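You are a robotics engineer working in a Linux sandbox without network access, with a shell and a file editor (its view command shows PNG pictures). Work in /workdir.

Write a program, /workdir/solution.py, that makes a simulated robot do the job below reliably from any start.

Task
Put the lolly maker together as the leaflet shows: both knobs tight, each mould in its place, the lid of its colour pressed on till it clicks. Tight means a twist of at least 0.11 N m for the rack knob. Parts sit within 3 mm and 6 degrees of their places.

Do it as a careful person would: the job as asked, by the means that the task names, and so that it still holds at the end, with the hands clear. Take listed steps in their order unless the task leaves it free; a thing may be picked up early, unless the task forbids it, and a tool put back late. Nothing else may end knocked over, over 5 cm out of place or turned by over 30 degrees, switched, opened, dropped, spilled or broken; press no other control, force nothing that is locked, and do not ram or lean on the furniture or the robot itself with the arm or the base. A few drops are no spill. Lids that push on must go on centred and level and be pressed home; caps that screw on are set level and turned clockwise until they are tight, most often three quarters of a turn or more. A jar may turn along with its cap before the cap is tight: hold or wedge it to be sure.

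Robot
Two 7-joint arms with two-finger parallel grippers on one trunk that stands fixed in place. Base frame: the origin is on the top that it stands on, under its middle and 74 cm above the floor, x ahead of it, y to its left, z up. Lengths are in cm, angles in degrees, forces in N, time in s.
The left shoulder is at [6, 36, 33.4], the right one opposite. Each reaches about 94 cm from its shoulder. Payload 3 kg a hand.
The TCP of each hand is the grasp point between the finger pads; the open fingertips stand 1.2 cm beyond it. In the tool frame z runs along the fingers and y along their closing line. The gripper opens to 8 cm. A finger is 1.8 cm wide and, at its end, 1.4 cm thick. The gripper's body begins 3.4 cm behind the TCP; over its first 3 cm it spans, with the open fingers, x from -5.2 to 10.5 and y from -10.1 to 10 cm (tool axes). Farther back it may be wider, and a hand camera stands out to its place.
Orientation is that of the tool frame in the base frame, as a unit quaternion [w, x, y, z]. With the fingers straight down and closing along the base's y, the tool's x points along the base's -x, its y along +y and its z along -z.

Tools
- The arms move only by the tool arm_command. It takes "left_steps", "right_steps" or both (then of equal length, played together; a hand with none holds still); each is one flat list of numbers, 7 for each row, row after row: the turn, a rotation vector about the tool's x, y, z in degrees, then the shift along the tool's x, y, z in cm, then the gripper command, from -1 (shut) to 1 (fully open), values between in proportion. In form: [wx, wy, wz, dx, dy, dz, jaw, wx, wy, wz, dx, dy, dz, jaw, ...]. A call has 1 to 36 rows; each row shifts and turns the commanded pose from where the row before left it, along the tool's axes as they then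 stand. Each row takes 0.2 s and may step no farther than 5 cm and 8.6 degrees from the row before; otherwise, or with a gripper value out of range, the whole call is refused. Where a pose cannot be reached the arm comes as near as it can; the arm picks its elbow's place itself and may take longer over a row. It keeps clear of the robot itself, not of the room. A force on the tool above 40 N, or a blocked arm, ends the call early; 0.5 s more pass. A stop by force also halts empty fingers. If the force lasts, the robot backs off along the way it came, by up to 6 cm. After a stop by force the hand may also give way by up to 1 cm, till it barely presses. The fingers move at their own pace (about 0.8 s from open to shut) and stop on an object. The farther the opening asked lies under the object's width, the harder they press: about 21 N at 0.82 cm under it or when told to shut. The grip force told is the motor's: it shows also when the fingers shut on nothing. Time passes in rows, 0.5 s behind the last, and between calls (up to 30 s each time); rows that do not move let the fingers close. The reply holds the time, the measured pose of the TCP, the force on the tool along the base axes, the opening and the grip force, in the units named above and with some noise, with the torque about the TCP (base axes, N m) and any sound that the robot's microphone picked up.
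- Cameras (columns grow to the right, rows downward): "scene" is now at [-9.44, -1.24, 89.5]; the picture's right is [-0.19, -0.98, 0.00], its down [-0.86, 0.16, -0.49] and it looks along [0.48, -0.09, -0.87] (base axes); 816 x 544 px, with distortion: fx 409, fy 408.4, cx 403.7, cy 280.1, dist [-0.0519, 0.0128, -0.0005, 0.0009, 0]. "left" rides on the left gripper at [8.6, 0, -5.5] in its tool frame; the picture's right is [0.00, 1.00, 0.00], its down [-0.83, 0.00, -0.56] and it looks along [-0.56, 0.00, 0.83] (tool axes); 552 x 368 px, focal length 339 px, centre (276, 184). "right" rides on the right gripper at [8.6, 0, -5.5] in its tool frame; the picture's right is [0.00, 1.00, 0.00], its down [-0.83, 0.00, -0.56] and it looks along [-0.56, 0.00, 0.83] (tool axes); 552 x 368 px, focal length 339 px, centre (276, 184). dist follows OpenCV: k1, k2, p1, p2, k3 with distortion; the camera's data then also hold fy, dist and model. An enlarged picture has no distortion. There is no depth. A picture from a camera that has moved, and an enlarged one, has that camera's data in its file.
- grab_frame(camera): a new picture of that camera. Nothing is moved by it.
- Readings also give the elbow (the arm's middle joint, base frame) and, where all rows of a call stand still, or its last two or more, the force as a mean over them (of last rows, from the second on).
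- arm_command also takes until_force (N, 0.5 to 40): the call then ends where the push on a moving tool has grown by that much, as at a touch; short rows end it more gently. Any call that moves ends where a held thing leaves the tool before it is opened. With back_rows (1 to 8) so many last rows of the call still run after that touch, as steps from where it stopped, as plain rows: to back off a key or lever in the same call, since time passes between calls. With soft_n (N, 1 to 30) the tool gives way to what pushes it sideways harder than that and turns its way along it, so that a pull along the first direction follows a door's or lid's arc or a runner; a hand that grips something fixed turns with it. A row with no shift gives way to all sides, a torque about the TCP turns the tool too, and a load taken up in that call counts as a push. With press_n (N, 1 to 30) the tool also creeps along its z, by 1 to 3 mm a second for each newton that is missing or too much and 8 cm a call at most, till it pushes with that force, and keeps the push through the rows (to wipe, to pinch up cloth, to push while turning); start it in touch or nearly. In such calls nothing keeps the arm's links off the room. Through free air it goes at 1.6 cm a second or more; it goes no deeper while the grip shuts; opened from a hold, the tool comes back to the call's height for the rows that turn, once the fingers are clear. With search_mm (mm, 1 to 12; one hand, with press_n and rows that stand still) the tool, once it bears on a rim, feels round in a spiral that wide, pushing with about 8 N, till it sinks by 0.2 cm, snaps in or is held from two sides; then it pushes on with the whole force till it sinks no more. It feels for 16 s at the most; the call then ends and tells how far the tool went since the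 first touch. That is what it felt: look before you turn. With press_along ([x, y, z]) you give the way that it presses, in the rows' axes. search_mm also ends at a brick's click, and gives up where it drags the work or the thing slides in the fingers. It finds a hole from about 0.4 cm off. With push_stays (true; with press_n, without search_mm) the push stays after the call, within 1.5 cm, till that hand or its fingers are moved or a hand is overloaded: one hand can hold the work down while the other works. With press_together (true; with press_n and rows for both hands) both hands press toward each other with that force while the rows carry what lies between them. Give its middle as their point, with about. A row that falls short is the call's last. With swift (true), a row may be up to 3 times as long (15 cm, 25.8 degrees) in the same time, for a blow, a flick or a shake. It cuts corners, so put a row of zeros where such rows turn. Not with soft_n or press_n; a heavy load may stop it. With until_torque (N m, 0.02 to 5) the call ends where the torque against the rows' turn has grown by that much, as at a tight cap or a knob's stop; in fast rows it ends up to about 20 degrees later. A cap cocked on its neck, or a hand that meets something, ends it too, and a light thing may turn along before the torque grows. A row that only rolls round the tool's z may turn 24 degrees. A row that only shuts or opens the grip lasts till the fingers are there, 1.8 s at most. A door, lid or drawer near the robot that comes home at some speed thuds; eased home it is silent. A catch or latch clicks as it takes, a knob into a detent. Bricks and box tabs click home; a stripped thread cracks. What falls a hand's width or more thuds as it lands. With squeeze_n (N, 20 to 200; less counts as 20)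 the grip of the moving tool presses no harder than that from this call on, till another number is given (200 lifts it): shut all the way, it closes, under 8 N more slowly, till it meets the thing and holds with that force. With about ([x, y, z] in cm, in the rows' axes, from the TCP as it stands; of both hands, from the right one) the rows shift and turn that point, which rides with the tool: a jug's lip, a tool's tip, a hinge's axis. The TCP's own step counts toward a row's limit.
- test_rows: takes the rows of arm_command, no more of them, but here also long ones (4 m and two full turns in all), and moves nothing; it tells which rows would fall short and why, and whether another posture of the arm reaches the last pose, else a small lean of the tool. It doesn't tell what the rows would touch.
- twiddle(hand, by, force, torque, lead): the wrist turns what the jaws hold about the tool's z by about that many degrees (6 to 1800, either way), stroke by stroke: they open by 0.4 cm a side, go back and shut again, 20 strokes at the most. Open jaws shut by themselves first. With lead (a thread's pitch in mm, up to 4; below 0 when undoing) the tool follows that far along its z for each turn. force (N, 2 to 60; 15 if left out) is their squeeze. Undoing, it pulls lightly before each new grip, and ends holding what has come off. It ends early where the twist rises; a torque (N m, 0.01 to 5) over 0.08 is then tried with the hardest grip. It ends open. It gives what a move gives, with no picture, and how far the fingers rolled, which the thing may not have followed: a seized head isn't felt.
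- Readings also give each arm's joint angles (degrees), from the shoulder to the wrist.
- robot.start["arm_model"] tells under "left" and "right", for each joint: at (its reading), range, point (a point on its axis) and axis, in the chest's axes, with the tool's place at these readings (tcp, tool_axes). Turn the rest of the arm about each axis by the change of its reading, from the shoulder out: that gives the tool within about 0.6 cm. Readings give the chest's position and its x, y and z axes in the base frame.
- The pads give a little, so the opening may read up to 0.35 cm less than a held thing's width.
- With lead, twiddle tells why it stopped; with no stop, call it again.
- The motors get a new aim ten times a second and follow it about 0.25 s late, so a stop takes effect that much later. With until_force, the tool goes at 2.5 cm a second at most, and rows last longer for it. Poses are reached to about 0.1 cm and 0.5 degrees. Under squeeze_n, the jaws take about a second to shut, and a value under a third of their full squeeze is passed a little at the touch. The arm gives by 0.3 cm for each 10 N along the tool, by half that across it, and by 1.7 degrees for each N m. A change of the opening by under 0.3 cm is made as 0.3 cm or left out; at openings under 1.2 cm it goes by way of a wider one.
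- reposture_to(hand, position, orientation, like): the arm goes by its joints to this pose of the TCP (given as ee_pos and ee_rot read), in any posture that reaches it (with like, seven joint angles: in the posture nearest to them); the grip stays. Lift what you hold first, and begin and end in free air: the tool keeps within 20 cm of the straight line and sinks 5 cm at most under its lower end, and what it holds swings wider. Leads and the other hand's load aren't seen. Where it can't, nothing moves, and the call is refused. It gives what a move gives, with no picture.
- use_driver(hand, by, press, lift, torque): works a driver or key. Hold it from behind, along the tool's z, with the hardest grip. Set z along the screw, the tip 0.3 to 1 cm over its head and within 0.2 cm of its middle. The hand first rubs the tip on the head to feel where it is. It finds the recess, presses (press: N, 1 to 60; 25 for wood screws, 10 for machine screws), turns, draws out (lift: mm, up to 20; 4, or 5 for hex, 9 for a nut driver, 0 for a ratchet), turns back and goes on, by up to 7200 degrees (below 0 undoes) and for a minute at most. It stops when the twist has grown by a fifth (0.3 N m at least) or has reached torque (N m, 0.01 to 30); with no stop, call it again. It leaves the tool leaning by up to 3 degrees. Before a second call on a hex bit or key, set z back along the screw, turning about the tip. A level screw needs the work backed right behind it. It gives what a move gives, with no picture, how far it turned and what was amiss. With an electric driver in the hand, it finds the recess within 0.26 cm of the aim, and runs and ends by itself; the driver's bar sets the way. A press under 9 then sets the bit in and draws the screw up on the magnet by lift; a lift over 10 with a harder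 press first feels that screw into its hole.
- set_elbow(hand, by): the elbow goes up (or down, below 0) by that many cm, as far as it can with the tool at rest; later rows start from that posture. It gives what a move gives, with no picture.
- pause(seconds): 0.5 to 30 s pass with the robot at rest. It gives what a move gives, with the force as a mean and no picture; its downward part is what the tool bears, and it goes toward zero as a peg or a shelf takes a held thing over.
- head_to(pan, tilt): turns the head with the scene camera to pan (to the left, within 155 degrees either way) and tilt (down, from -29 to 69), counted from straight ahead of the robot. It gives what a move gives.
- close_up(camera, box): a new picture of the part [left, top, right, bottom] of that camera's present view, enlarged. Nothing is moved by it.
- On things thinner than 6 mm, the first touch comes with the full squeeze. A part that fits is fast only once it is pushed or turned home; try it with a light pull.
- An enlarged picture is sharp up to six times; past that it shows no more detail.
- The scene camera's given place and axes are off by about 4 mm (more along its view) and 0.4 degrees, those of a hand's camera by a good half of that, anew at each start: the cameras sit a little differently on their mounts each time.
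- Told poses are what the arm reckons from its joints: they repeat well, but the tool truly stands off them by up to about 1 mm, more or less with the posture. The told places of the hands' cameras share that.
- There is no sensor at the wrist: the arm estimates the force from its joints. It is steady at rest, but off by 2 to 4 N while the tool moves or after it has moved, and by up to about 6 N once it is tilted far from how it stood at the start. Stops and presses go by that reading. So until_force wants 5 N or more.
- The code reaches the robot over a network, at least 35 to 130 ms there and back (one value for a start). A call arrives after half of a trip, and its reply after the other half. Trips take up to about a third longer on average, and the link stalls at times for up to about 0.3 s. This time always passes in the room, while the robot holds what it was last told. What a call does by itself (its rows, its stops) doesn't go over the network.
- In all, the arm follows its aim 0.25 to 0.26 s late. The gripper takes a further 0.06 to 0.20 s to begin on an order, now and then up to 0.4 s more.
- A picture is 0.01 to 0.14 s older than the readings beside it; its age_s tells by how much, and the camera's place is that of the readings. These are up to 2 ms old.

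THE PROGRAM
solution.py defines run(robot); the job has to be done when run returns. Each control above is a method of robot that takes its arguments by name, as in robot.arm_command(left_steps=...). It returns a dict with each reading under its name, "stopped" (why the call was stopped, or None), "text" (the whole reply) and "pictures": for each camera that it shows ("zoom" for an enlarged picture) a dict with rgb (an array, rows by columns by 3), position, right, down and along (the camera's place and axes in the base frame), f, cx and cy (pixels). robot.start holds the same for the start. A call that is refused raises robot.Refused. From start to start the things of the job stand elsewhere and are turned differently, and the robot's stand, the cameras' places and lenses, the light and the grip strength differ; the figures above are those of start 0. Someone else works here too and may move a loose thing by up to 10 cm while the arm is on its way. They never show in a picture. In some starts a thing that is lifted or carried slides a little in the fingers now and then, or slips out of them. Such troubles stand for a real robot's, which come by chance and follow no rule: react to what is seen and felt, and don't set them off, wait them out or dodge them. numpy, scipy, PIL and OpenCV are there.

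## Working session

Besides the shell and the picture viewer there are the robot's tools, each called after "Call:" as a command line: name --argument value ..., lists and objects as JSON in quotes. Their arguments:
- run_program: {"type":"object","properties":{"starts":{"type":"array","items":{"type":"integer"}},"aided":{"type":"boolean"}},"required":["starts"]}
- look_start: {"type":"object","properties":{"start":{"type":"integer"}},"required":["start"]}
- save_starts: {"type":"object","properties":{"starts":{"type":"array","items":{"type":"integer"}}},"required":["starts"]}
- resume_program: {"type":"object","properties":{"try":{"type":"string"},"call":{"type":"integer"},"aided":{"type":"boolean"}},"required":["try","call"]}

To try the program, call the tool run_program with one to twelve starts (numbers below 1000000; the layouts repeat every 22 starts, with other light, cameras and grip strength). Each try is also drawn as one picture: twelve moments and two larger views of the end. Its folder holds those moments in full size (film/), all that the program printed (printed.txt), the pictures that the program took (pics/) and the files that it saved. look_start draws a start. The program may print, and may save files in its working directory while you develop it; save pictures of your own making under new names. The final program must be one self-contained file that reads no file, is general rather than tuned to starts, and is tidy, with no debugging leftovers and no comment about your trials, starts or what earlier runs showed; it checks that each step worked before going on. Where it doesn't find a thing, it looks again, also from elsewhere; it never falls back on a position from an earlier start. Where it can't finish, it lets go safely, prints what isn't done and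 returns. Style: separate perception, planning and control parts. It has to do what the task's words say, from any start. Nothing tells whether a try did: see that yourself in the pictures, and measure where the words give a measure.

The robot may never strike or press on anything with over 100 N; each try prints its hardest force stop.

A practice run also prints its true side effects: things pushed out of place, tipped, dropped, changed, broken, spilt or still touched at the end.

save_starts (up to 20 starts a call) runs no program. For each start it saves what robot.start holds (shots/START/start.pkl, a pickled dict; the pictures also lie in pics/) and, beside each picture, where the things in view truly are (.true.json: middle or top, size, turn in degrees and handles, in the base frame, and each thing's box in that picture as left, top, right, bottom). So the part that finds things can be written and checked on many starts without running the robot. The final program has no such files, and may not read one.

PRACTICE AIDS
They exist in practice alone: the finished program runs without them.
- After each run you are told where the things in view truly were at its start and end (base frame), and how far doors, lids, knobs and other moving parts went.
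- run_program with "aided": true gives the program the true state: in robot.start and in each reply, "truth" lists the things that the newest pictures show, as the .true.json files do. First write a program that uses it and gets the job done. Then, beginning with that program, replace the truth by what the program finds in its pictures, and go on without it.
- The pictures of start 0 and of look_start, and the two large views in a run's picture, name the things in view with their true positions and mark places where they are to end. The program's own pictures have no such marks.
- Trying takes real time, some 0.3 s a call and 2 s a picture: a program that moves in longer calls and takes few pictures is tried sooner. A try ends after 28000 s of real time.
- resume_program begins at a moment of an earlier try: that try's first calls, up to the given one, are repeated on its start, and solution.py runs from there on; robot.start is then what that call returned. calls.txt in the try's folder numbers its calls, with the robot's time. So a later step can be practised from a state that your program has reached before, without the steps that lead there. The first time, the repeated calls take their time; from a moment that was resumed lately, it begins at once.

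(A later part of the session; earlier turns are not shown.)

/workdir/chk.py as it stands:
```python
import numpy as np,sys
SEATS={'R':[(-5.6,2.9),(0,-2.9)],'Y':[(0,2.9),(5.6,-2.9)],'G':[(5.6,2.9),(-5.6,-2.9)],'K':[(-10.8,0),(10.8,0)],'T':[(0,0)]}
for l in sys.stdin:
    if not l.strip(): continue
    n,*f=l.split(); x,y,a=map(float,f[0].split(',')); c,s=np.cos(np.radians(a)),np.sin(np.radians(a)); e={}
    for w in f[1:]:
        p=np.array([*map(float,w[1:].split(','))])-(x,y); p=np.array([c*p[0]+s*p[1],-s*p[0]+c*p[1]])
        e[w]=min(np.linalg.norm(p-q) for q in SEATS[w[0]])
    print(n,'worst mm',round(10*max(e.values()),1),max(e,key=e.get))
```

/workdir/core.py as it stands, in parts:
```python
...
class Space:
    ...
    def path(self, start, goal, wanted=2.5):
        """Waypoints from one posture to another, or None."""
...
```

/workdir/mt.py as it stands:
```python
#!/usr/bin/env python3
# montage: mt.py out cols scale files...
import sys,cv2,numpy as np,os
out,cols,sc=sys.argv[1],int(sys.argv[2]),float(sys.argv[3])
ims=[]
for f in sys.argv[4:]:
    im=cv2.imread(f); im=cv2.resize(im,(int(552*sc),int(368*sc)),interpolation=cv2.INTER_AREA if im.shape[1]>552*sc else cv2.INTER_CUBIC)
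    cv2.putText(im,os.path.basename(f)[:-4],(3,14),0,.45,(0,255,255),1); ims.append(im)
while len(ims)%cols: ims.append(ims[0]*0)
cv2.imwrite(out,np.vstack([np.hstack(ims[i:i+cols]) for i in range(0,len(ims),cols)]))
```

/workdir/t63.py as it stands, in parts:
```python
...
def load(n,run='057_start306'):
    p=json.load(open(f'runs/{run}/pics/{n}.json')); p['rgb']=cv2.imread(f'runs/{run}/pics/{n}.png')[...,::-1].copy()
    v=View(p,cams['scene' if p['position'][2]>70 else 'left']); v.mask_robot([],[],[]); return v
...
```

Call:
run_program --starts '[328,350,281,282,283,285,286]' --aided false

```text
start 328: the program ran to its end; ended at 1546 s after 1086 calls; force stops 0; side effects: none; picture: runs/058_start328/film.png
truly, at the start (base frame, cm): lolly stand middle [42.4, 6.4, 3.0], turned 61.0 degrees; mould rack middle [19.4, -14.7, 2.2], turned 52.0 degrees; red lolly mould middle [26.1, -21.6, 4.1], turned 52.0 degrees; yellow lolly mould middle [58.3, -6.2, 3.3], turned 53.0 degrees; green lolly mould middle [33.0, -27.6, 4.1], turned -122.0 degrees; green lolly mould middle [39.2, -14.9, 4.1], turned -137.0 degrees; red lolly mould middle [51.4, -20.9, 3.3], turned -52.0 degrees; yellow lolly mould middle [30.6, -15.9, 4.1], turned 52.0 degrees; rack knob middle [82.0, 12.9, 0.8], turned 109.0 degrees; rack knob middle [90.4, 18.6, 0.8], turned -105.0 degrees; red lolly lid middle [71.4, 22.6, 5.5], turned 45.0 degrees; yellow lolly lid middle [63.3, 18.0, 5.4], turned -139.0 degrees; green lolly lid middle [71.4, 33.2, 5.5], turned 45.0 degrees; green lolly lid middle [83.5, 32.7, 2.2], turned -68.0 degrees; red lolly lid middle [66.1, 27.9, 5.5], turned 45.0 degrees; yellow lolly lid middle [76.7, 27.9, 5.5], turned 45.0 degrees
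truly, at the end (base frame, cm): lolly stand middle [42.7, 6.3, 3.0], turned 58.0 degrees; mould rack middle [42.7, 6.3, 4.4], turned 59.0 degrees; red lolly mould middle [45.2, 4.8, 4.1], turned 82.0 degrees; yellow lolly mould middle [40.2, 7.8, 4.1], turned 175.0 degrees; green lolly mould middle [42.3, 0.1, 4.1], turned 174.0 degrees; green lolly mould middle [43.2, 12.5, 4.1], turned -137.0 degrees; red lolly mould middle [37.3, 2.9, 4.1], turned 40.0 degrees; yellow lolly mould middle [48.1, 9.6, 4.1], turned 123.0 degrees; rack knob middle [37.1, -2.9, 5.5], turned -130.0 degrees; rack knob middle [48.4, 15.5, 5.5], turned -111.0 degrees; red lolly lid middle [45.2, 4.8, 6.7], turned -7.0 degrees; yellow lolly lid middle [40.2, 7.8, 6.7], turned -170.0 degrees; green lolly lid middle [43.2, 12.5, 6.7], turned 16.0 degrees; green lolly lid middle [42.3, 0.1, 6.7], turned -12.0 degrees; red lolly lid middle [37.3, 2.9, 6.7], turned -10.0 degrees; yellow lolly lid middle [48.1, 9.6, 6.7], turned -10.0 degrees
The lolly maker is put together.

start 350: the program ran to its end; ended at 2544 s after 1893 calls; force stops 0; side effects: none; picture: runs/058_start350/film.png
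truly, at the start (base frame, cm): lolly stand middle [42.4, 6.4, 3.0], turned 61.0 degrees; mould rack middle [19.4, -14.7, 2.2], turned 52.0 degrees; red lolly mould middle [26.1, -21.6, 4.1], turned 52.0 degrees; yellow lolly mould middle [58.3, -6.2, 3.3], turned 53.0 degrees; green lolly mould middle [33.0, -27.6, 4.1], turned -122.0 degrees; green lolly mould middle [39.2, -14.9, 4.1], turned -137.0 degrees; red lolly mould middle [51.4, -20.9, 3.3], turned -52.0 degrees; yellow lolly mould middle [30.6, -15.9, 4.1], turned 52.0 degrees; rack knob middle [82.0, 12.9, 0.8], turned 109.0 degrees; rack knob middle [90.4, 18.5, 0.8], turned -105.0 degrees; red lolly lid middle [71.4, 22.6, 5.5], turned 45.0 degrees; yellow lolly lid middle [63.3, 18.0, 5.4], turned -139.0 degrees; green lolly lid middle [71.4, 33.2, 5.5], turned 45.0 degrees; green lolly lid middle [83.5, 32.7, 2.2], turned -68.0 degrees; red lolly lid middle [66.1, 27.9, 5.5], turned 45.0 degrees; yellow lolly lid middle [76.7, 27.9, 5.5], turned 45.0 degrees
truly, at the end (base frame, cm): lolly stand middle [42.1, 6.9, 3.0], turned 55.0 degrees; mould rack middle [42.2, 6.9, 4.4], turned 55.0 degrees; red lolly mould middle [44.6, 5.3, 4.1], turned 69.0 degrees; yellow lolly mould middle [39.8, 8.5, 4.1], turned 129.0 degrees; green lolly mould middle [41.3, 0.6, 4.1], turned -169.0 degrees; green lolly mould middle [43.0, 13.2, 4.1], turned -116.0 degrees; red lolly mould middle [36.6, 4.0, 4.1], turned 61.0 degrees; yellow lolly mould middle [47.8, 9.9, 4.1], turned 145.0 degrees; rack knob middle [36.0, -1.9, 5.5], turned -9.0 degrees; rack knob middle [48.3, 15.8, 5.5], turned 97.0 degrees; red lolly lid middle [44.6, 5.3, 6.7], turned -1.0 degrees; yellow lolly lid middle [47.8, 9.9, 6.7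], turned -170.0 degrees; green lolly lid middle [43.0, 13.2, 6.7], turned 25.0 degrees; green lolly lid middle [41.3, 0.6, 6.7], turned -149.0 degrees; red lolly lid middle [36.6, 4.0, 6.7], turned -10.0 degrees; yellow lolly lid middle [39.8, 8.5, 6.7], turned 15.0 degrees
Trouble with the left knob: the knob slipped out of the left hand.
Trouble with the left knob: the knob is not down and tight.
Trouble with the left knob: the knob is not down and tight.
A knob lies on the rack and turns freely, so it is upside down.
Trouble with the left knob: the left hand has missed the knob.
Trouble with the green lid at the front left: the green lid slipped out of the left hand.
The lolly maker is put together.

start 281: the program ran to its end; ended at 2999 s after 2195 calls; force stops 0; side effects: lolly lid1 on the floor; picture: runs/058_start281/film.png
truly, at the start (base frame, cm): lolly stand middle [42.0, 2.4, 3.0], turned 46.0 degrees; mould rack middle [19.5, -19.0, 2.2], turned 55.0 degrees; red lolly mould middle [26.7, -25.4, 4.1], turned 55.0 degrees; yellow lolly mould middle [45.7, -23.0, 1.5], turned -113.0 degrees; green lolly mould middle [34.3, -27.6, 4.1], turned 133.0 degrees; green lolly mould middle [52.6, -6.7, 3.3], turned -58.0 degrees; red lolly mould middle [52.8, -20.4, 3.3], turned 4.0 degrees; yellow lolly mould middle [44.5, -14.6, 1.5], turned -33.0 degrees; rack knob middle [63.0, -8.8, 0.8], turned -161.0 degrees; rack knob middle [58.9, 23.5, 1.6], turned -10.0 degrees; red lolly lid middle [71.3, 20.9, 5.5], turned 48.0 degrees; yellow lolly lid middle [86.2, 13.1, 2.3], turned 2.0 degrees; green lolly lid middle [70.7, 31.5, 5.5], turned 48.0 degrees; green lolly lid middle [76.1, 16.3, 3.1], turned 41.0 degrees; red lolly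 lid middle [65.7, 25.9, 5.5], turned 48.0 degrees; yellow lolly lid middle [76.3, 26.5, 5.5], turned 48.0 degrees
truly, at the end (base frame, cm): lolly stand middle [40.2, 4.2, 3.0], turned 58.0 degrees; mould rack middle [40.1, 4.3, 4.4], turned 58.0 degrees; red lolly mould middle [42.7, 2.7, 4.1], turned 86.0 degrees; yellow lolly mould middle [45.6, 7.5, 4.1], turned -57.0 degrees; green lolly mould middle [39.7, -2.0, 4.1], turned 24.0 degrees; green lolly mould middle [40.7, 10.5, 4.1], turned 77.0 degrees; red lolly mould middle [34.7, 0.9, 4.1], turned -172.0 degrees; yellow lolly mould middle [37.7, 5.8, 4.1], turned 148.0 degrees; rack knob middle [34.5, -4.9, 5.5], turned -121.0 degrees; rack knob middle [45.9, 13.4, 5.5], turned 139.0 degrees; red lolly lid middle [34.7, 0.9, 6.7], turned -155.0 degrees; yellow lolly lid middle [147.8, 33.0, -72.3], turned 56.0 degrees; green lolly lid middle [40.7, 10.5, 6.7], turned 33.0 degrees; green lolly lid middle [39.7, -2.0, 6.7], turned -122.0 degrees; red lolly lid middle [42.7, 2.7, 6.7], turned -5.0 degrees; yellow lolly lid middle [37.7, 5.8, 6.7], turned -17.0 degrees
truly, parts that move: toy piano key C5 slides from 0 (shut) to 8 (open) mm: -0 at the start, -0 to -0 on the way, -0 at the end; toy piano key C5 sharp slides from 0 (shut) to 8 (open) mm: -0 at the start, -0 to -0 on the way, -0 at the end
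Trouble with the left knob: the stand is not where it was.
Trouble with the yellow lid at the front right: the yellow lid slipped out of the left hand.
Trouble with the yellow lid at the front right: no lid for it is to be found.
Trouble with the yellow lid at the front right: no lid for it is to be found.
Trouble with the yellow lid at the front right: no lid for it is to be found.
Trouble with the yellow lid at the front right: no lid for it is to be found.
Trouble with the yellow lid at the front right: no lid for it is to be found.
Trouble with the yellow lid at the front right: no lid for it is to be found.
Trouble with the yellow lid at the front right: no lid for it is to be found.
Looking from elsewhere: the right arm does not arrive.
Trouble with the yellow lid at the front right: no lid for it is to be found.
Trouble with the yellow lid at the front right: no lid for it is to be found.
Trouble with the yellow lid at the front right: no lid for it is to be found.
Not done: the yellow lid at the front right.

start 282: the program ran to its end; ended at 1432 s after 1111 calls; force stops 0; side effects: none; picture: runs/058_start282/film.png
truly, at the start (base frame, cm): lolly stand middle [41.6, 6.1, 3.0], turned 44.0 degrees; mould rack middle [20.2, -15.0, 2.2], turned 47.0 degrees; red lolly mould middle [26.4, -22.4, 4.1], turned 47.0 degrees; yellow lolly mould middle [37.5, -20.0, 4.1], turned -176.0 degrees; green lolly mould middle [30.6, -39.1, 1.5], turned 49.0 degrees; green lolly mould middle [33.6, -24.1, 4.1], turned 47.0 degrees; red lolly mould middle [48.8, -20.6, 3.3], turned 34.0 degrees; yellow lolly mould middle [47.9, -10.9, 3.3], turned 154.0 degrees; rack knob middle [87.5, 17.2, 0.8], turned -108.0 degrees; rack knob middle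 [82.1, 13.8, 1.1], turned -109.0 degrees; red lolly lid middle [72.5, 16.6, 3.1], turned 66.0 degrees; yellow lolly lid middle [51.4, 27.0, 1.8], turned 126.0 degrees; green lolly lid middle [71.4, 33.2, 5.5], turned 45.0 degrees; green lolly lid middle [57.1, 31.2, 1.8], turned 163.0 degrees; red lolly lid middle [66.1, 27.9, 5.5], turned 45.0 degrees; yellow lolly lid middle [76.7, 27.9, 5.5], turned 45.0 degrees
truly, at the end (base frame, cm): lolly stand middle [41.4, 6.1, 3.0], turned 43.0 degrees; mould rack middle [41.4, 6.1, 4.4], turned 44.0 degrees; red lolly mould middle [43.5, 4.1, 4.1], turned 83.0 degrees; yellow lolly mould middle [47.6, 7.9, 4.1], turned -118.0 degrees; green lolly mould middle [39.4, 0.3, 4.1], turned -71.0 degrees; green lolly mould middle [43.5, 12.2, 4.1], turned 79.0 degrees; red lolly mould middle [35.5, 4.4, 4.1], turned 146.0 degrees; yellow lolly mould middle [39.5, 8.3, 4.1], turned -113.0 degrees; rack knob middle [33.6, -1.3, 5.5], turned 11.0 degrees; rack knob middle [49.3, 13.5, 5.5], turned 4.0 degrees; red lolly lid middle [43.5, 4.1, 6.7], turned 15.0 degrees; yellow lolly lid middle [47.6, 7.9, 6.7], turned 161.0 degrees; green lolly lid middle [43.5, 12.2, 6.7], turned 8.0 degrees; green lolly lid middle [39.4, 0.3, 6.7], turned -127.0 degrees; red lolly lid middle [35.5, 4.4, 6.7], turned -59.0 degrees; yellow lolly lid middle [39.5, 8.3, 6.7], turned -10.0 degrees
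Trouble with the green mould at the back right: the left hand has missed the green mould.
Trouble with the red lid at the front middle: the red lid is not where it was.
Trouble with the yellow lid at the front right: the yellow lid slipped out of the left hand.
The lolly maker is put together.

start 283: the program ran to its end; ended at 1308 s after 1010 calls; force stops 0; side effects: none; picture: runs/058_start283/film.png
truly, at the start (base frame, cm): lolly stand middle [49.2, 3.2, 3.0], turned 42.0 degrees; mould rack middle [22.3, -17.3, 2.2], turned 45.0 degrees; red lolly mould middle [28.1, -24.9, 4.1], turned 45.0 degrees; yellow lolly mould middle [18.7, -7.8, 3.3], turned 14.0 degrees; green lolly mould middle [50.4, -21.4, 3.3], turned -124.0 degrees; green lolly mould middle [41.0, -28.1, 3.3], turned -63.0 degrees; red lolly mould middle [26.3, -35.4, 4.1], turned 137.0 degrees; yellow lolly mould middle [49.9, -12.9, 3.3], turned -88.0 degrees; rack knob middle [65.2, 36.4, 0.9], turned -34.0 degrees; rack knob middle [83.0, 23.4, 1.6], turned -174.0 degrees; red lolly lid middle [72.5, 16.9, 3.1], turned -149.0 degrees; yellow lolly lid middle [56.6, 28.1, 2.3], turned -128.0 degrees; green lolly lid middle [71.2, 32.7, 5.5], turned 46.0 degrees; green lolly lid middle [72.5, 7.7, 3.1], turned -160.0 degrees; red lolly lid middle [65.9, 27.3, 5.5], turned 46.0 degrees; yellow lolly lid middle [76.6, 27.5, 5.5], turned 46.0 degrees
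truly, at the end (base frame, cm): lolly stand middle [48.9, 2.8, 3.0], turned 42.0 degrees; mould rack middle [48.8, 2.9, 4.4], turned 42.0 degrees; red lolly mould middle [42.8, 1.2, 4.1], turned 70.0 degrees; yellow lolly mould middle [55.0, 4.5, 4.1], turned 177.0 degrees; green lolly mould middle [51.1, 8.8, 4.1], turned -95.0 degrees; green lolly mould middle [46.7, -3.1, 4.1], turned 20.0 degrees; red lolly mould middle [50.9, 0.8, 4.1], turned 110.0 degrees; yellow lolly mould middle [46.9, 4.9, 4.1], turned -62.0 degrees; rack knob middle [40.8, -4.4, 5.5], turned 91.0 degrees; rack knob middle [56.9, 10.1, 5.5], turned 36.0 degrees; red lolly lid middle [50.9, 0.8, 6.7], turned -135.0 degrees; yellow lolly lid middle [55.0, 4.5, 6.7], turned -138.0 degrees; green lolly lid middle [51.1, 8.8, 6.7], turned 8.0 degrees; green lolly lid middle [46.7, -3.1, 6.7], turned -136.0 degrees; red lolly lid middle [42.8, 1.2, 6.7], turned -30.0 degrees; yellow lolly lid middle [46.9, 4.9, 6.7], turned 0.0 degrees
The lolly maker is put together.

start 285: the program ran to its end; ended at 1451 s after 1132 calls; force stops 0; side effects: none; picture: runs/058_start285/film.png
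truly, at the start (base frame, cm): lolly stand middle [43.6, 6.5, 3.0], turned 35.0 degrees; mould rack middle [20.6, -17.0, 2.2], turned 46.0 degrees; red lolly mould middle [26.6, -24.4, 4.1], turned 46.0 degrees; yellow lolly mould middle [51.3, -17.2, 3.3], turned 155.0 degrees; green lolly mould middle [19.8, -32.6, 4.1], turned -4.0 degrees; green lolly mould middle [55.5, -7.0, 3.3], turned 26.0 degrees; red lolly mould middle [26.8, -36.5, 4.1], turned 128.0 degrees; yellow lolly mould middle [32.9, -18.4, 4.1], turned 145.0 degrees; rack knob middle [80.1, 14.5, 1.6], turned 54.0 degrees; rack knob middle [72.0, 40.9, 1.6], turned -30.0 degrees; red lolly lid middle [72.5, 18.5, 3.1], turned 45.0 degrees; yellow lolly lid middle [59.6, 33.3, 1.8], turned 85.0 degrees; green lolly lid middle [71.4, 33.2, 5.5], turned 45.0 degrees; green lolly lid middle [61.9, 36.9, 2.3], turned -142.0 degrees; red lolly lid middle [66.1, 27.9, 5.5], turned 45.0 degrees; yellow lolly lid middle [76.7, 27.9, 5.5], turned 45.0 degrees
truly, at the end (base frame, cm): lolly stand middle [43.7, 6.5, 3.0], turned 32.0 degrees; mould rack middle [43.7, 6.5, 4.4], turned 32.0 degrees; red lolly mould middle [37.5, 6.0, 4.1], turned 50.0 degrees; yellow lolly mould middle [42.3, 9.0, 4.1], turned 175.0 degrees; green lolly mould middle [40.7, 1.1, 4.1], turned -42.0 degrees; green lolly mould middle [46.9, 11.9, 4.1], turned 25.0 degrees; red lolly mould middle [45.4, 4.0, 4.1], turned 78.0 degrees; yellow lolly mould middle [50.0, 7.2, 4.1], turned -100.0 degrees; rack knob middle [52.9, 12.3, 5.5], turned -41.0 degrees; rack knob middle [34.6, 0.8, 5.5], turned 163.0 degrees; red lolly lid middle [45.4, 4.0, 6.7], turned 82.0 degrees; yellow lolly lid middle [50.0, 7.2, 6.7], turned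 161.0 degrees; green lolly lid middle [46.9, 11.9, 6.7], turned 9.0 degrees; green lolly lid middle [40.7, 1.1, 6.7], turned 44.0 degrees; red lolly lid middle [37.5, 6.0, 6.7], turned -29.0 degrees; yellow lolly lid middle [42.3, 9.0, 6.7], turned -2.0 degrees
Trouble with the red lid at the front middle: the red lid slipped out of the right hand.
The lolly maker is put together.

start 286: the program ran to its end; ended at 1373 s after 1000 calls; force stops 0; side effects: none; picture: runs/058_start286/film.png
truly, at the start (base frame, cm): lolly stand middle [46.5, 0.4, 3.0], turned 40.0 degrees; mould rack middle [22.3, -17.3, 2.2], turned 45.0 degrees; red lolly mould middle [28.1, -24.9, 4.1], turned 45.0 degrees; yellow lolly mould middle [47.3, -14.2, 3.3], turned 116.0 degrees; green lolly mould middle [31.0, -35.1, 4.1], turned 155.0 degrees; green lolly mould middle [18.2, -7.6, 3.3], turned -63.0 degrees; red lolly mould middle [29.1, -42.7, 1.5], turned 43.0 degrees; yellow lolly mould middle [55.4, -11.6, 3.3], turned 75.0 degrees; rack knob middle [78.0, 12.1, 1.6], turned 1.0 degrees; rack knob middle [80.3, 17.8, 1.6], turned 35.0 degrees; red lolly lid middle [70.6, 22.3, 5.5], turned 47.0 degrees; yellow lolly lid middle [71.3, 1.1, 2.3], turned 147.0 degrees; green lolly lid middle [70.2, 32.9, 5.5], turned 47.0 degrees; green lolly lid middle [77.0, 33.0, 3.1], turned -106.0 degrees; red lolly lid middle [65.1, 27.3, 5.5], turned 47.0 degrees; yellow lolly lid middle [75.7, 27.8, 5.5], turned 47.0 degrees
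truly, at the end (base frame, cm): lolly stand middle [46.6, 0.2, 3.0], turned 38.0 degrees; mould rack middle [46.6, 0.3, 4.4], turned 38.0 degrees; red lolly mould middle [40.4, -0.9, 4.1], turned 50.0 degrees; yellow lolly mould middle [52.8, 1.4, 4.1], turned 15.0 degrees; green lolly mould middle [44.1, -5.5, 4.1], turned 123.0 degrees; green lolly mould middle [49.2, 6.0, 4.1], turned -24.0 degrees; red lolly mould middle [48.5, -2.0, 4.1], turned -87.0 degrees; yellow lolly mould middle [44.9, 2.5, 4.1], turned 104.0 degrees; rack knob middle [38.1, -6.4, 5.5], turned 43.0 degrees; rack knob middle [55.1, 6.9, 5.5], turned -24.0 degrees; red lolly lid middle [40.4, -0.9, 6.7], turned -8.0 degrees; yellow lolly lid middle [52.8, 1.4, 6.7], turned -140.0 degrees; green lolly lid middle [49.2, 6.0, 6.7], turned -5.0 degrees; green lolly lid middle [44.1, -5.5, 6.7], turned -139.0 degrees; red lolly lid middle [48.5, -2.0, 6.7], turned -11.0 degrees; yellow lolly lid middle [44.9, 2.5, 6.7], turned -49.0 degrees
The lolly maker is put together.
```

```bash
cd /workdir; python chk.py <<'EOF'
328 42.7,6.3,58 T42.7,6.3 R45.2,4.8 Y40.2,7.8 G42.3,0.1 G43.2,12.5 R37.3,2.9 Y48.1,9.6 K37.1,-2.9 K48.4,15.5
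350 42.1,6.9,55 T42.2,6.9 R44.6,5.3 Y39.8,8.5 G41.3,0.6 G43.0,13.2 R36.6,4.0 Y47.8,9.9 K36.0,-1.9 K48.3,15.8
282 41.4,6.1,43 T41.4,6.1 R43.5,4.1 Y47.6,7.9 G39.4,0.3 G43.5,12.2 R35.5,4.4 Y39.5,8.3 K33.6,-1.3 K49.3,13.5
283 48.9,2.8,42 T48.8,2.9 R42.8,1.2 Y55.0,4.5 G51.1,8.8 G46.7,-3.1 R50.9,0.8 Y46.9,4.9 K40.8,-4.4 K56.9,10.1
285 43.7,6.5,32 T43.7,6.5 R37.5,6.0 Y42.3,9.0 G40.7,1.1 G46.9,11.9 R45.4,4.0 Y50.0,7.2 K52.9,12.3 K34.6,0.8
286 46.6,0.2,38 T46.6,0.3 R40.4,-0.9 Y52.8,1.4 G44.1,-5.5 G49.2,6.0 R48.5,-2.0 Y44.9,2.5 K38.1,-6.4 K55.1,6.9
EOF
cd runs/058_start281; python - <<'EOF'
import glob,json,os
fs=sorted(glob.glob('pics/*.json'),key=lambda f:int(os.path.basename(f).split('_')[0]))
for f in fs:
    n=int(os.path.basename(f).split('_')[0])
    if 1030<n<1230: p=json.load(open(f)); print(os.path.basename(f)[:-5],[round(x) for x in p['position']],end='; ')
EOF
```

```text
328 worst mm 1.9 R37.3,2.9
350 worst mm 1.4 R44.6,5.3
282 worst mm 1.8 G39.4,0.3
283 worst mm 1.7 R50.9,0.8
285 worst mm 2.1 G40.7,1.1
286 worst mm 1.4 R48.5,-2.0
1033_left [49, 10, 25]; 1037_left [49, 10, 16]; 1046_left [49, 10, 24]; 1050_zoom [82, 18, 19]; 1055_left [82, 18, 19]; 1062_left [52, -6, 26]; 1068_left [52, -6, 26]; 1069_zoom [43, -12, 28]; 1082_right [40, -11, 25]; 1085_right [39, -10, 16]; 1094_right [39, -10, 24]; 1100_zoom [59, 30, 19]; 1107_left [59, 30, 19]; 1113_left [42, 11, 25]; 1116_left [42, 11, 16]; 1125_left [42, 11, 24]; 1130_zoom [75, 8, 17]; 1137_left [75, 8, 17]; 1143_left [52, 18, 28]; 1146_left [34, 7, 28]; 1149_scene [-9, 0, 89]; 1150_zoom [-9, 0, 89]; 1151_scene [-9, 0, 89]; 1152_zoom [-9, 0, 89]; 1156_left [58, 9, 25]; 1159_left [54, -9, 25]; 1162_left [61, 15, 25]; 1165_left [48, 32, 22]; 1169_left [36, -25, 35]; 1173_left [25, -9, 35]; 1176_left [42, 14, 38]; 1179_left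 [60, 26, 35]; 1182_left [70, 28, 31]; 1186_left [75, 50, 35]; 1189_left [68, 45, 35]; 1194_left [29, 46, 35]; 1198_left [41, 58, 31]; 1201_left [51, 60, 35]; 1205_left [69, 67, 35]; 1209_left [59, 61, 35]; 1213_left [44, 49, 35]; 1217_left [56, 50, 35]; 1220_left [50, 51, 35]; 1225_right [32, -72, 31]; 1229_right [47, -16, 35]; 
```

```bash
cd /workdir; cat src/30_control.py; sed -n 1,40p src/12_search.py
```

```text
# ======================================================================
# Control
# ======================================================================

def other_hand(hand):
    return HANDS[1 - HANDS.index(hand)]


class Arms:
    """Moves the two arms and keeps their latest readings."""

    def __init__(self, robot):
        self.robot, self.reply = robot, robot.start
        chest = vec(*robot.start["chest position"])
        self.chains = {hand: Chain(robot.start["arm_model"][hand], chest) for hand in HANDS}
        self.clicks = 0
        self.jaw = {hand: min(self.gap(hand) / 4 - 1, 1.0) for hand in HANDS}

    def pose(self, hand):
        w, x, y, z = self.reply[f"{hand}_ee_rot"]
        return Pose(self.reply[f"{hand}_ee_pos"], Rotation.from_quat((x, y, z, w)).as_matrix())

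    def joints(self, hand):
        return vec(*self.reply[f"{hand}_joint angles"])

    def gap(self, hand):
        return self.reply[f"{hand}_finger_gap"]

    def force(self, hand):
        return vec(*self.reply[f"{hand}_contact_force"])

    def call(self, name, **arguments):
        """Runs one control and returns why it stopped early, if it did."""
        try:
            reply = getattr(self.robot, name)(**arguments)
        except self.robot.Refused as refusal:
            raise Trouble(f"{name} was refused: {refusal}") from None
        self.reply = reply
        self.clicks += any(sound in str(reply.get("heard")) for sound in ("snap", "click"))
        _T[0] = reply["t"]; _extra = {k: v for k, v in reply.items() if k not in self.robot.start and not any(w in k for w in ("joints allow", "truth", "mean", "stopped", "stops so far"))}  #DEV
        if reply["stopped"] or _extra: log("   ", name, "STOP" if reply["stopped"] else "", (reply["stopped"] or "").split(";")[0], _extra or "")  #DEV
        return reply["stopped"]

    def rows_to(self, hand, goal, step, start=None, turn_step=6.0):
        """Rows along the straight line from the start, or the present pose, to the goal."""
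        start = start or self.pose(hand)
        whole_turn, whole_shift = rotvec(start.R.T @ goal.R), goal.p - start.p
        count = int(max(1, np.ceil(norm(whole_shift) / step), np.ceil(norm(whole_turn) / turn_step)))
        return [[*(whole_turn / count), *(whole_shift / count @ start.R @ turn(whole_turn, k / count)), self.jaw[hand]]
                for k in range(count)]

    def would_meet_itself(self, hand, goal):
        """Asks the robot whether the arm's own links bar it from a tool pose, in whatever posture."""
        steps = [float(value) for row in self.rows_to(hand, goal, 100, turn_step=100) for value in row]
        text = self.robot.test_rows(**{f"{hand}_steps": steps})["text"]
        log("    test", hand, goal.p, goal.axis, text[27:230])  #DEV
        return "no clear posture" in text and "other arm" not in text

    def still_rows(self, hand, count):
        return [[0, 0, 0, 0, 0, 0, self.jaw[hand]]] * count

    def rest(self, hand):
        return self.play(hand, self.still_rows(hand, 1))

    def press(self, hand, force, **options):
        """Presses straight down."""
        down = -Z @ self.pose(hand).R
        return self.play(hand, self.still_rows(hand, 6), press_n=force, press_along=down.tolist(), **options)

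    def play(self, hand, rows, **options):
        for first in range(0, len(rows), 36):
            steps = [float(value) for row in rows[first:first + 36] for value in row]
            stopped = self.call("arm_command", **{f"{hand}_steps": steps}, **options)
            if stopped:
                return stopped
        return None

    def move(self, hand, goal, step=2.0, **options):
        return self.play(hand, self.rows_to(hand, goal, step), **options)

    def rolled(self, hand):
        """How far the wrist has rolled, about the tool's z, from the middle of its range."""
        chain = self.chains[hand]
        return (self.joints(hand) - (chain.low + chain.high) / 2)[6] * np.sign(chain.axes[6] @ chain.tool.axis)

    def roll(self, hand, degrees):
        count = int(abs(degrees) / 23) + 1
        return self.play(hand, [[0, 0, degrees / count, 0, 0, 0, self.jaw[hand]]] * count)

    def trace(self, hand, poses, step=2.0):
        legs = itertools.pairwise([self.pose(hand), *poses])
        return self.play(hand, [row for start, goal in legs for row in self.rows_to(hand, goal, step, start)])

    def settle(self, hand, goal, within=0.04, degrees=0.2):
        """Trims the pose with small moves until it is the goal."""
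        for _ in range(4):
            pose = self.pose(hand)
            if norm(goal.p - pose.p) < within and norm(rotvec(pose.R.T @ goal.R)) < degrees:
                break
            self.play(hand, self.rows_to(hand, goal, 1.0) + self.still_rows(hand, 1))

    def set_gap(self, hand, gap):
        self.jaw[hand] = float(np.clip(gap / 4 - 1, -1, 1))
        self.rest(hand)

    def take_posture(self, hand, q):
        """Goes by the joints, in pieces short enough to keep to the straight way between two postures."""
        chain, start = self.chains[hand], self.joints(hand)
        pieces = int(np.max(np.abs(q - start) / (35, 30, 45, 35, 60, 45, 120))) + 1
        for before, via in itertools.pairwise(np.linspace(start, q, pieces + 1)):
            pose = chain.pose(via)
            x, y, z, w = Rotation.from_matrix(pose.R).as_quat().tolist()
            try:
                stopped = self.call("reposture_to", hand=hand, position=pose.p.tolist(), orientation=[w, x, y, z],
                                    like=via.tolist())
            except Trouble:
                log("    reposture refused", self.joints(hand), via, str(__import__("sys").exc_info()[1])[-110:])  #DEV
                stopped = self.trace(hand, [chain.pose(step) for step in np.linspace(before, via, 4)[1:]])
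            if np.abs(self.joints(hand) - via).max() > 15: log("    posture differs", via, self.joints(hand))  #DEV
            if stopped:
                return stopped
        return None


# ======================================================================
# Perception: finding the things
# ======================================================================

PART_COLOURS = (*COLOURS, "blue")


class Table:
    """The table's outline: the rectangle round the green that the scene camera sees."""

    def __init__(self, view):
        green = cv2.morphologyEx((view.map("table") > 0.6) * view.open, cv2.MORPH_OPEN, np.ones((5, 5), np.uint8))
        _, labels, stats, _ = cv2.connectedComponentsWithStats(green)
        areas = stats[:, cv2.CC_STAT_AREA] * (np.arange(len(stats)) > 0)
        rows, columns = np.nonzero(areas[labels] > 0.1 * areas.max())
        if not len(rows):
            raise Trouble("the table does not show")
        points = view.on_level(np.column_stack([columns, rows]), 0)[:, :2]
        self.corners = cv2.convexHull(cv2.boxPoints(cv2.minAreaRect(points.astype(np.float32))))[:, 0].astype(float)
        edges = np.roll(self.corners, -1, 0) - self.corners
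        self.normals = unit(np.stack([edges[:, 1], -edges[:, 0]], 1))

    def room(self, points):
        """How far inside the outline each point lies."""
        return ((self.corners * self.normals).sum(1) - np.asarray(points)[..., :2] @ self.normals.T).min(-1)

    def beyond(self, way):
        """Boxes to keep out of past the edge that faces this way: low furniture may adjoin, with tall things on it."""
        k = (self.normals @ way[:2]).argmax()
        edge = flat_pose(*self.corners[k], 0, heading_of(self.normals[k]))
        return [box_between((past, -150, 0), (past + 40, 150, height)).moved(edge)
                for past, height in ((2, 19), (9, 40))]

    def grid(self, spacing, margin):
        ticks = [np.arange(low, high, spacing) for low, high in zip(self.corners.min(0), self.corners.max(0))]
        points = lattice(*ticks, [0.0])
        return points[self.room(points) > margin]
```

```bash
cd /workdir/runs/058_start281; python /workdir/mt.py /workdir/m306.png 2 1 pics/1130_zoom.png pics/1137_left.png pics/1143_left.png pics/1150_zoom.png; awk '$1>=1060 && $1<=1100 {printf "%s %s %s; ", $1,$2,substr($4,1,7)}' calls.txt; cat pics/1137_left.json; cd /workdir; grep -h "slipped out" runs/0[3-5]*/printed.txt | sed 's/.*: the //; s/^\(red\|green\|yellow\) //' | sort | uniq -c; for f in runs/0[34]*/log.txt; do grep -B4 "TROUBLE.*slipped" $f | cut -c1-170 | grep -v stock; done | head -90
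```

```text
1060 1375.2 arm_com; 1061 1377.9 arm_com; 1062 1378.0 grab_fr; 1063 1382.1 repostu; 1064 1383.6 repostu; 1065 1385.1 repostu; 1066 1385.8 arm_com; 1067 1385.9 close_u; 1068 1387.3 arm_com; 1069 1390.1 arm_com; 1070 1391.1 arm_com; 1071 1392.0 arm_com; 1072 1393.0 arm_com; 1073 1395.8 arm_com; 1074 1395.8 grab_fr; 1075 1398.3 repostu; 1076 1400.8 repostu; 1077 1402.8 repostu; 1078 1404.5 repostu; 1079 1405.3 arm_com; 1080 1405.3 grab_fr; 1081 1409.0 repostu; 1082 1409.8 arm_com; 1083 1409.8 grab_fr; 1084 1411.5 repostu; 1085 1413.6 repostu; 1086 1413.7 grab_fr; 1087 1413.8 close_u; 1088 1419.3 grab_fr; 1089 1419.4 close_u; 1090 1423.5 repostu; 1091 1425.9 repostu; 1092 1427.4 arm_com; 1093 1427.4 grab_fr; 1094 1430.2 repostu; 1095 1431.0 arm_com; 1096 1431.0 grab_fr; 1097 1432.6 repostu; 1098 1433.4 arm_com; 1099 1433.5 grab_fr; 1100 1435.6 repostu; {"position": [75.26, 8.2, 16.58], "right": [-0.3928, 0.9196, 0.0077], "down": [0.5924, 0.2466, 0.767], "along": [0.7034, 0.3059, -0.6416], "f": 338.9, "cx": 276.0, "cy": 184.0, "age_s": 0.113}      1 Trouble the green mould slipped out of the left hand
      1 Trouble the green mould slipped out of the right hand
      5 knob slipped out of the left hand.
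     13 lid slipped out of the left hand.
      2 lid slipped out of the right hand.
      1 mould slipped out of the left hand.
      5 mould slipped out of the right hand.
      4 rack slipped out of the left hand.
[669]   held [0.03, -0.01, -0.06] [-0.01, 0.18, -0.01] sup 0.86 0.6 gap 2.59
[669] STEP the right knob
[669] place left [55.04, 12.22, 6.4] tilt 15.82 4.04 cost 0.96 [15.41, 22.21, 9.83, 115.59, 0.26, 57.82, 14.33]
[671]     reposture_to STOP stopped (left hand): the held thing left the tool {'heard': 'thud', 'hardest press of base, trunk or arm so far': '43 N'}
[671] TROUBLE the knob slipped out of the left hand 
[241]      joint [20.37, -15.51, 1.77] tilt 0.0 sup 0.95
[246]   advance left short [0.0, 0.02, 0.0] force [-0.3, -0.1, 1.7]
[247]   closed left gap 2.67 for 2.68 force [-0.3, -0.1, 1.7]
[249]     arm_command STOP stopped in row 9 (left hand): the held thing left the tool 
[249] TROUBLE the rack slipped out of the left hand 
--
[890]      joint [60.7, -4.83, 3.31] tilt 0.0 sup 0.95
[894]   advance right short [0.0, -0.0, 0.07] force [-0.8, -0.1, 0.3]
[896]   closed right gap 3.5 for 3.35 force [-0.8, 0.0, 0.4]
[898]     arm_command STOP stopped in row 9 (right hand): the held thing left the tool 
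[898] TROUBLE the yellow mould slipped out of the right hand 
[491]   closed right gap 2.65 for 3.1 force [-0.3, -0.1, 0.0]
[494]   held [-2.74, -0.02, 1.67] [-0.36, -67.47, 0.15] sup 1.0 0.61 gap 2.53
[494] set down right [44.51, -5.56, 7.56]
[498]     reposture_to STOP stopped (right hand): the held thing left the tool {'heard': 'thud, thud'}
[498] TROUBLE the green mould slipped out of the right hand
--
[680]   closed left gap 3.56 for 3.35 force [-1.5, 1.1, 0.8]
[684]   held [-0.03, 0.02, -0.03] [0.12, -0.58, -0.11] sup 1.0 0.52 gap 3.56
[684] set down left [35.5, 56.12, 5.55]
[698]     arm_command STOP stopped in row 17 (left hand): the held thing left the tool 
[698] TROUBLE the green mould slipped out of the left hand
[541]      joint [85.63, 17.11, 1.07] tilt 24.25 sup 0.97
[546]   advance left short [-0.04, -0.04, -0.02] force [0.3, 1.0, -1.6]
[547]   closed left gap 2.61 for 2.64 force [0.4, 1.1, -1.4]
[549]     arm_command STOP stopped in row 9 (left hand): the held thing left the tool 
[549] TROUBLE the knob slipped out of the left hand 
[1196]      joint [62.14, 12.46, 3.0] tilt 129.05 sup 0.95
[1202]   advance left short [0.01, 0.01, 0.05] force [-0.6, 2.0, -0.5]
[1203]   closed left gap 0.4 for 0.5 force [-0.4, 2.2, -0.2]
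[1206]     arm_command STOP stopped in row 11 (left hand): the held thing left the tool 
[1206] TROUBLE the green lid slipped out of the left hand 
[860]      joint [47.17, -13.34, 3.32] tilt 0.0 sup 0.99
[864]   advance right short [0.05, 0.05, -0.02] force [0.8, 1.7, -0.6]
[865]   closed right gap 3.43 for 3.35 force [0.7, 1.6, -0.6]
[868]     arm_command STOP stopped in row 9 (right hand): the held thing left the tool 
[868] TROUBLE the yellow mould slipped out of the right hand 
[1217]      joint [74.58, 18.85, 2.51] tilt 69.28 sup 0.88
[1221]   advance left short [-0.01, 0.0, -0.06] force [-0.5, 0.7, -0.5]
[1222]   closed left gap 0.32 for 0.7 force [0.5, -0.5, 1.6]
[1223]     arm_command STOP stopped in row 4 (left hand): the held thing left the tool 
[1223] TROUBLE the red lid slipped out of the left hand 
[878]   advance left short [0.01, 0.04, -0.06] force [-0.5, -0.3, -0.1]
[878]   stand [-0.05, -0.06, 0.0] -0.23 sup 0.74 0.15
[878]   held [0.0, 0.01, 0.0] [-0.16, 0.0, 0.1] sup 1.0 0.54 gap 3.49
[884]     arm_command STOP stopped in row 9 (left hand): the held thing left the tool 
[884] TROUBLE the green mould slipped out of the left hand 
[1342]   closed left gap 0.38 for 0.5 force [0.8, 1.9, 1.2]
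[1345]   held [-0.01, 0.02, -0.12] [1.89, 0.46, 0.91] sup 0.99 0.79 gap 0.38
[1345] STEP the red lid at the front middle
[1350]     reposture_to STOP stopped (left hand): the held thing left the tool {'heard': 'thud'}
[1350] TROUBLE the red lid slipped out of the left hand 
--
[1485] STEP the yellow lid at the front right
[1485] place right [47.27, 8.19, 9.55] tilt 0.0 2.85 cost 1.63 [-5.3, 32.79, 57.03, 112.63, -34.44, 53.45, -118.75]
[1491]     reposture_to STOP stopped (right hand): the held thing left the tool {'heard': 'thud'}
[1491]     posture differs [-35.42, 35.62, 74.54, 124.34, -14.07, 40.02, -75.76] [-48.4, 36.2, 81.9, 130.5, -1.8, 33.1, -42.5]
[1491] TROUBLE the yellow lid slipped out of the right hand 
[708]   closed left gap 1.49 for 1.45 force [-0.9, -0.5, 0.4]
[710]   held [0.02, 0.0, -0.07] [0.11, 0.11, -21.59] sup 0.99 0.49 gap 1.49
[710] set down left [62.06, 3.94, 6.88]
[718]     arm_command STOP stopped in row 13 (left hand): the held thing left the tool 
[718] TROUBLE the yellow lid slipped out of the left hand 
--
[1684]      joint [61.15, 10.8, 2.24] tilt 114.72 sup 0.95
[1690]   advance left short [0.0, 0.04, -0.05] force [0.1, -0.1, -0.1]
[1691]   closed left gap 0.41 for 0.5 force [0.1, 0.2, 0.1]
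[1694]     arm_command STOP stopped in row 12 (left hand): the held thing left the tool 
[1694] TROUBLE the yellow lid slipped out of the left hand 
```

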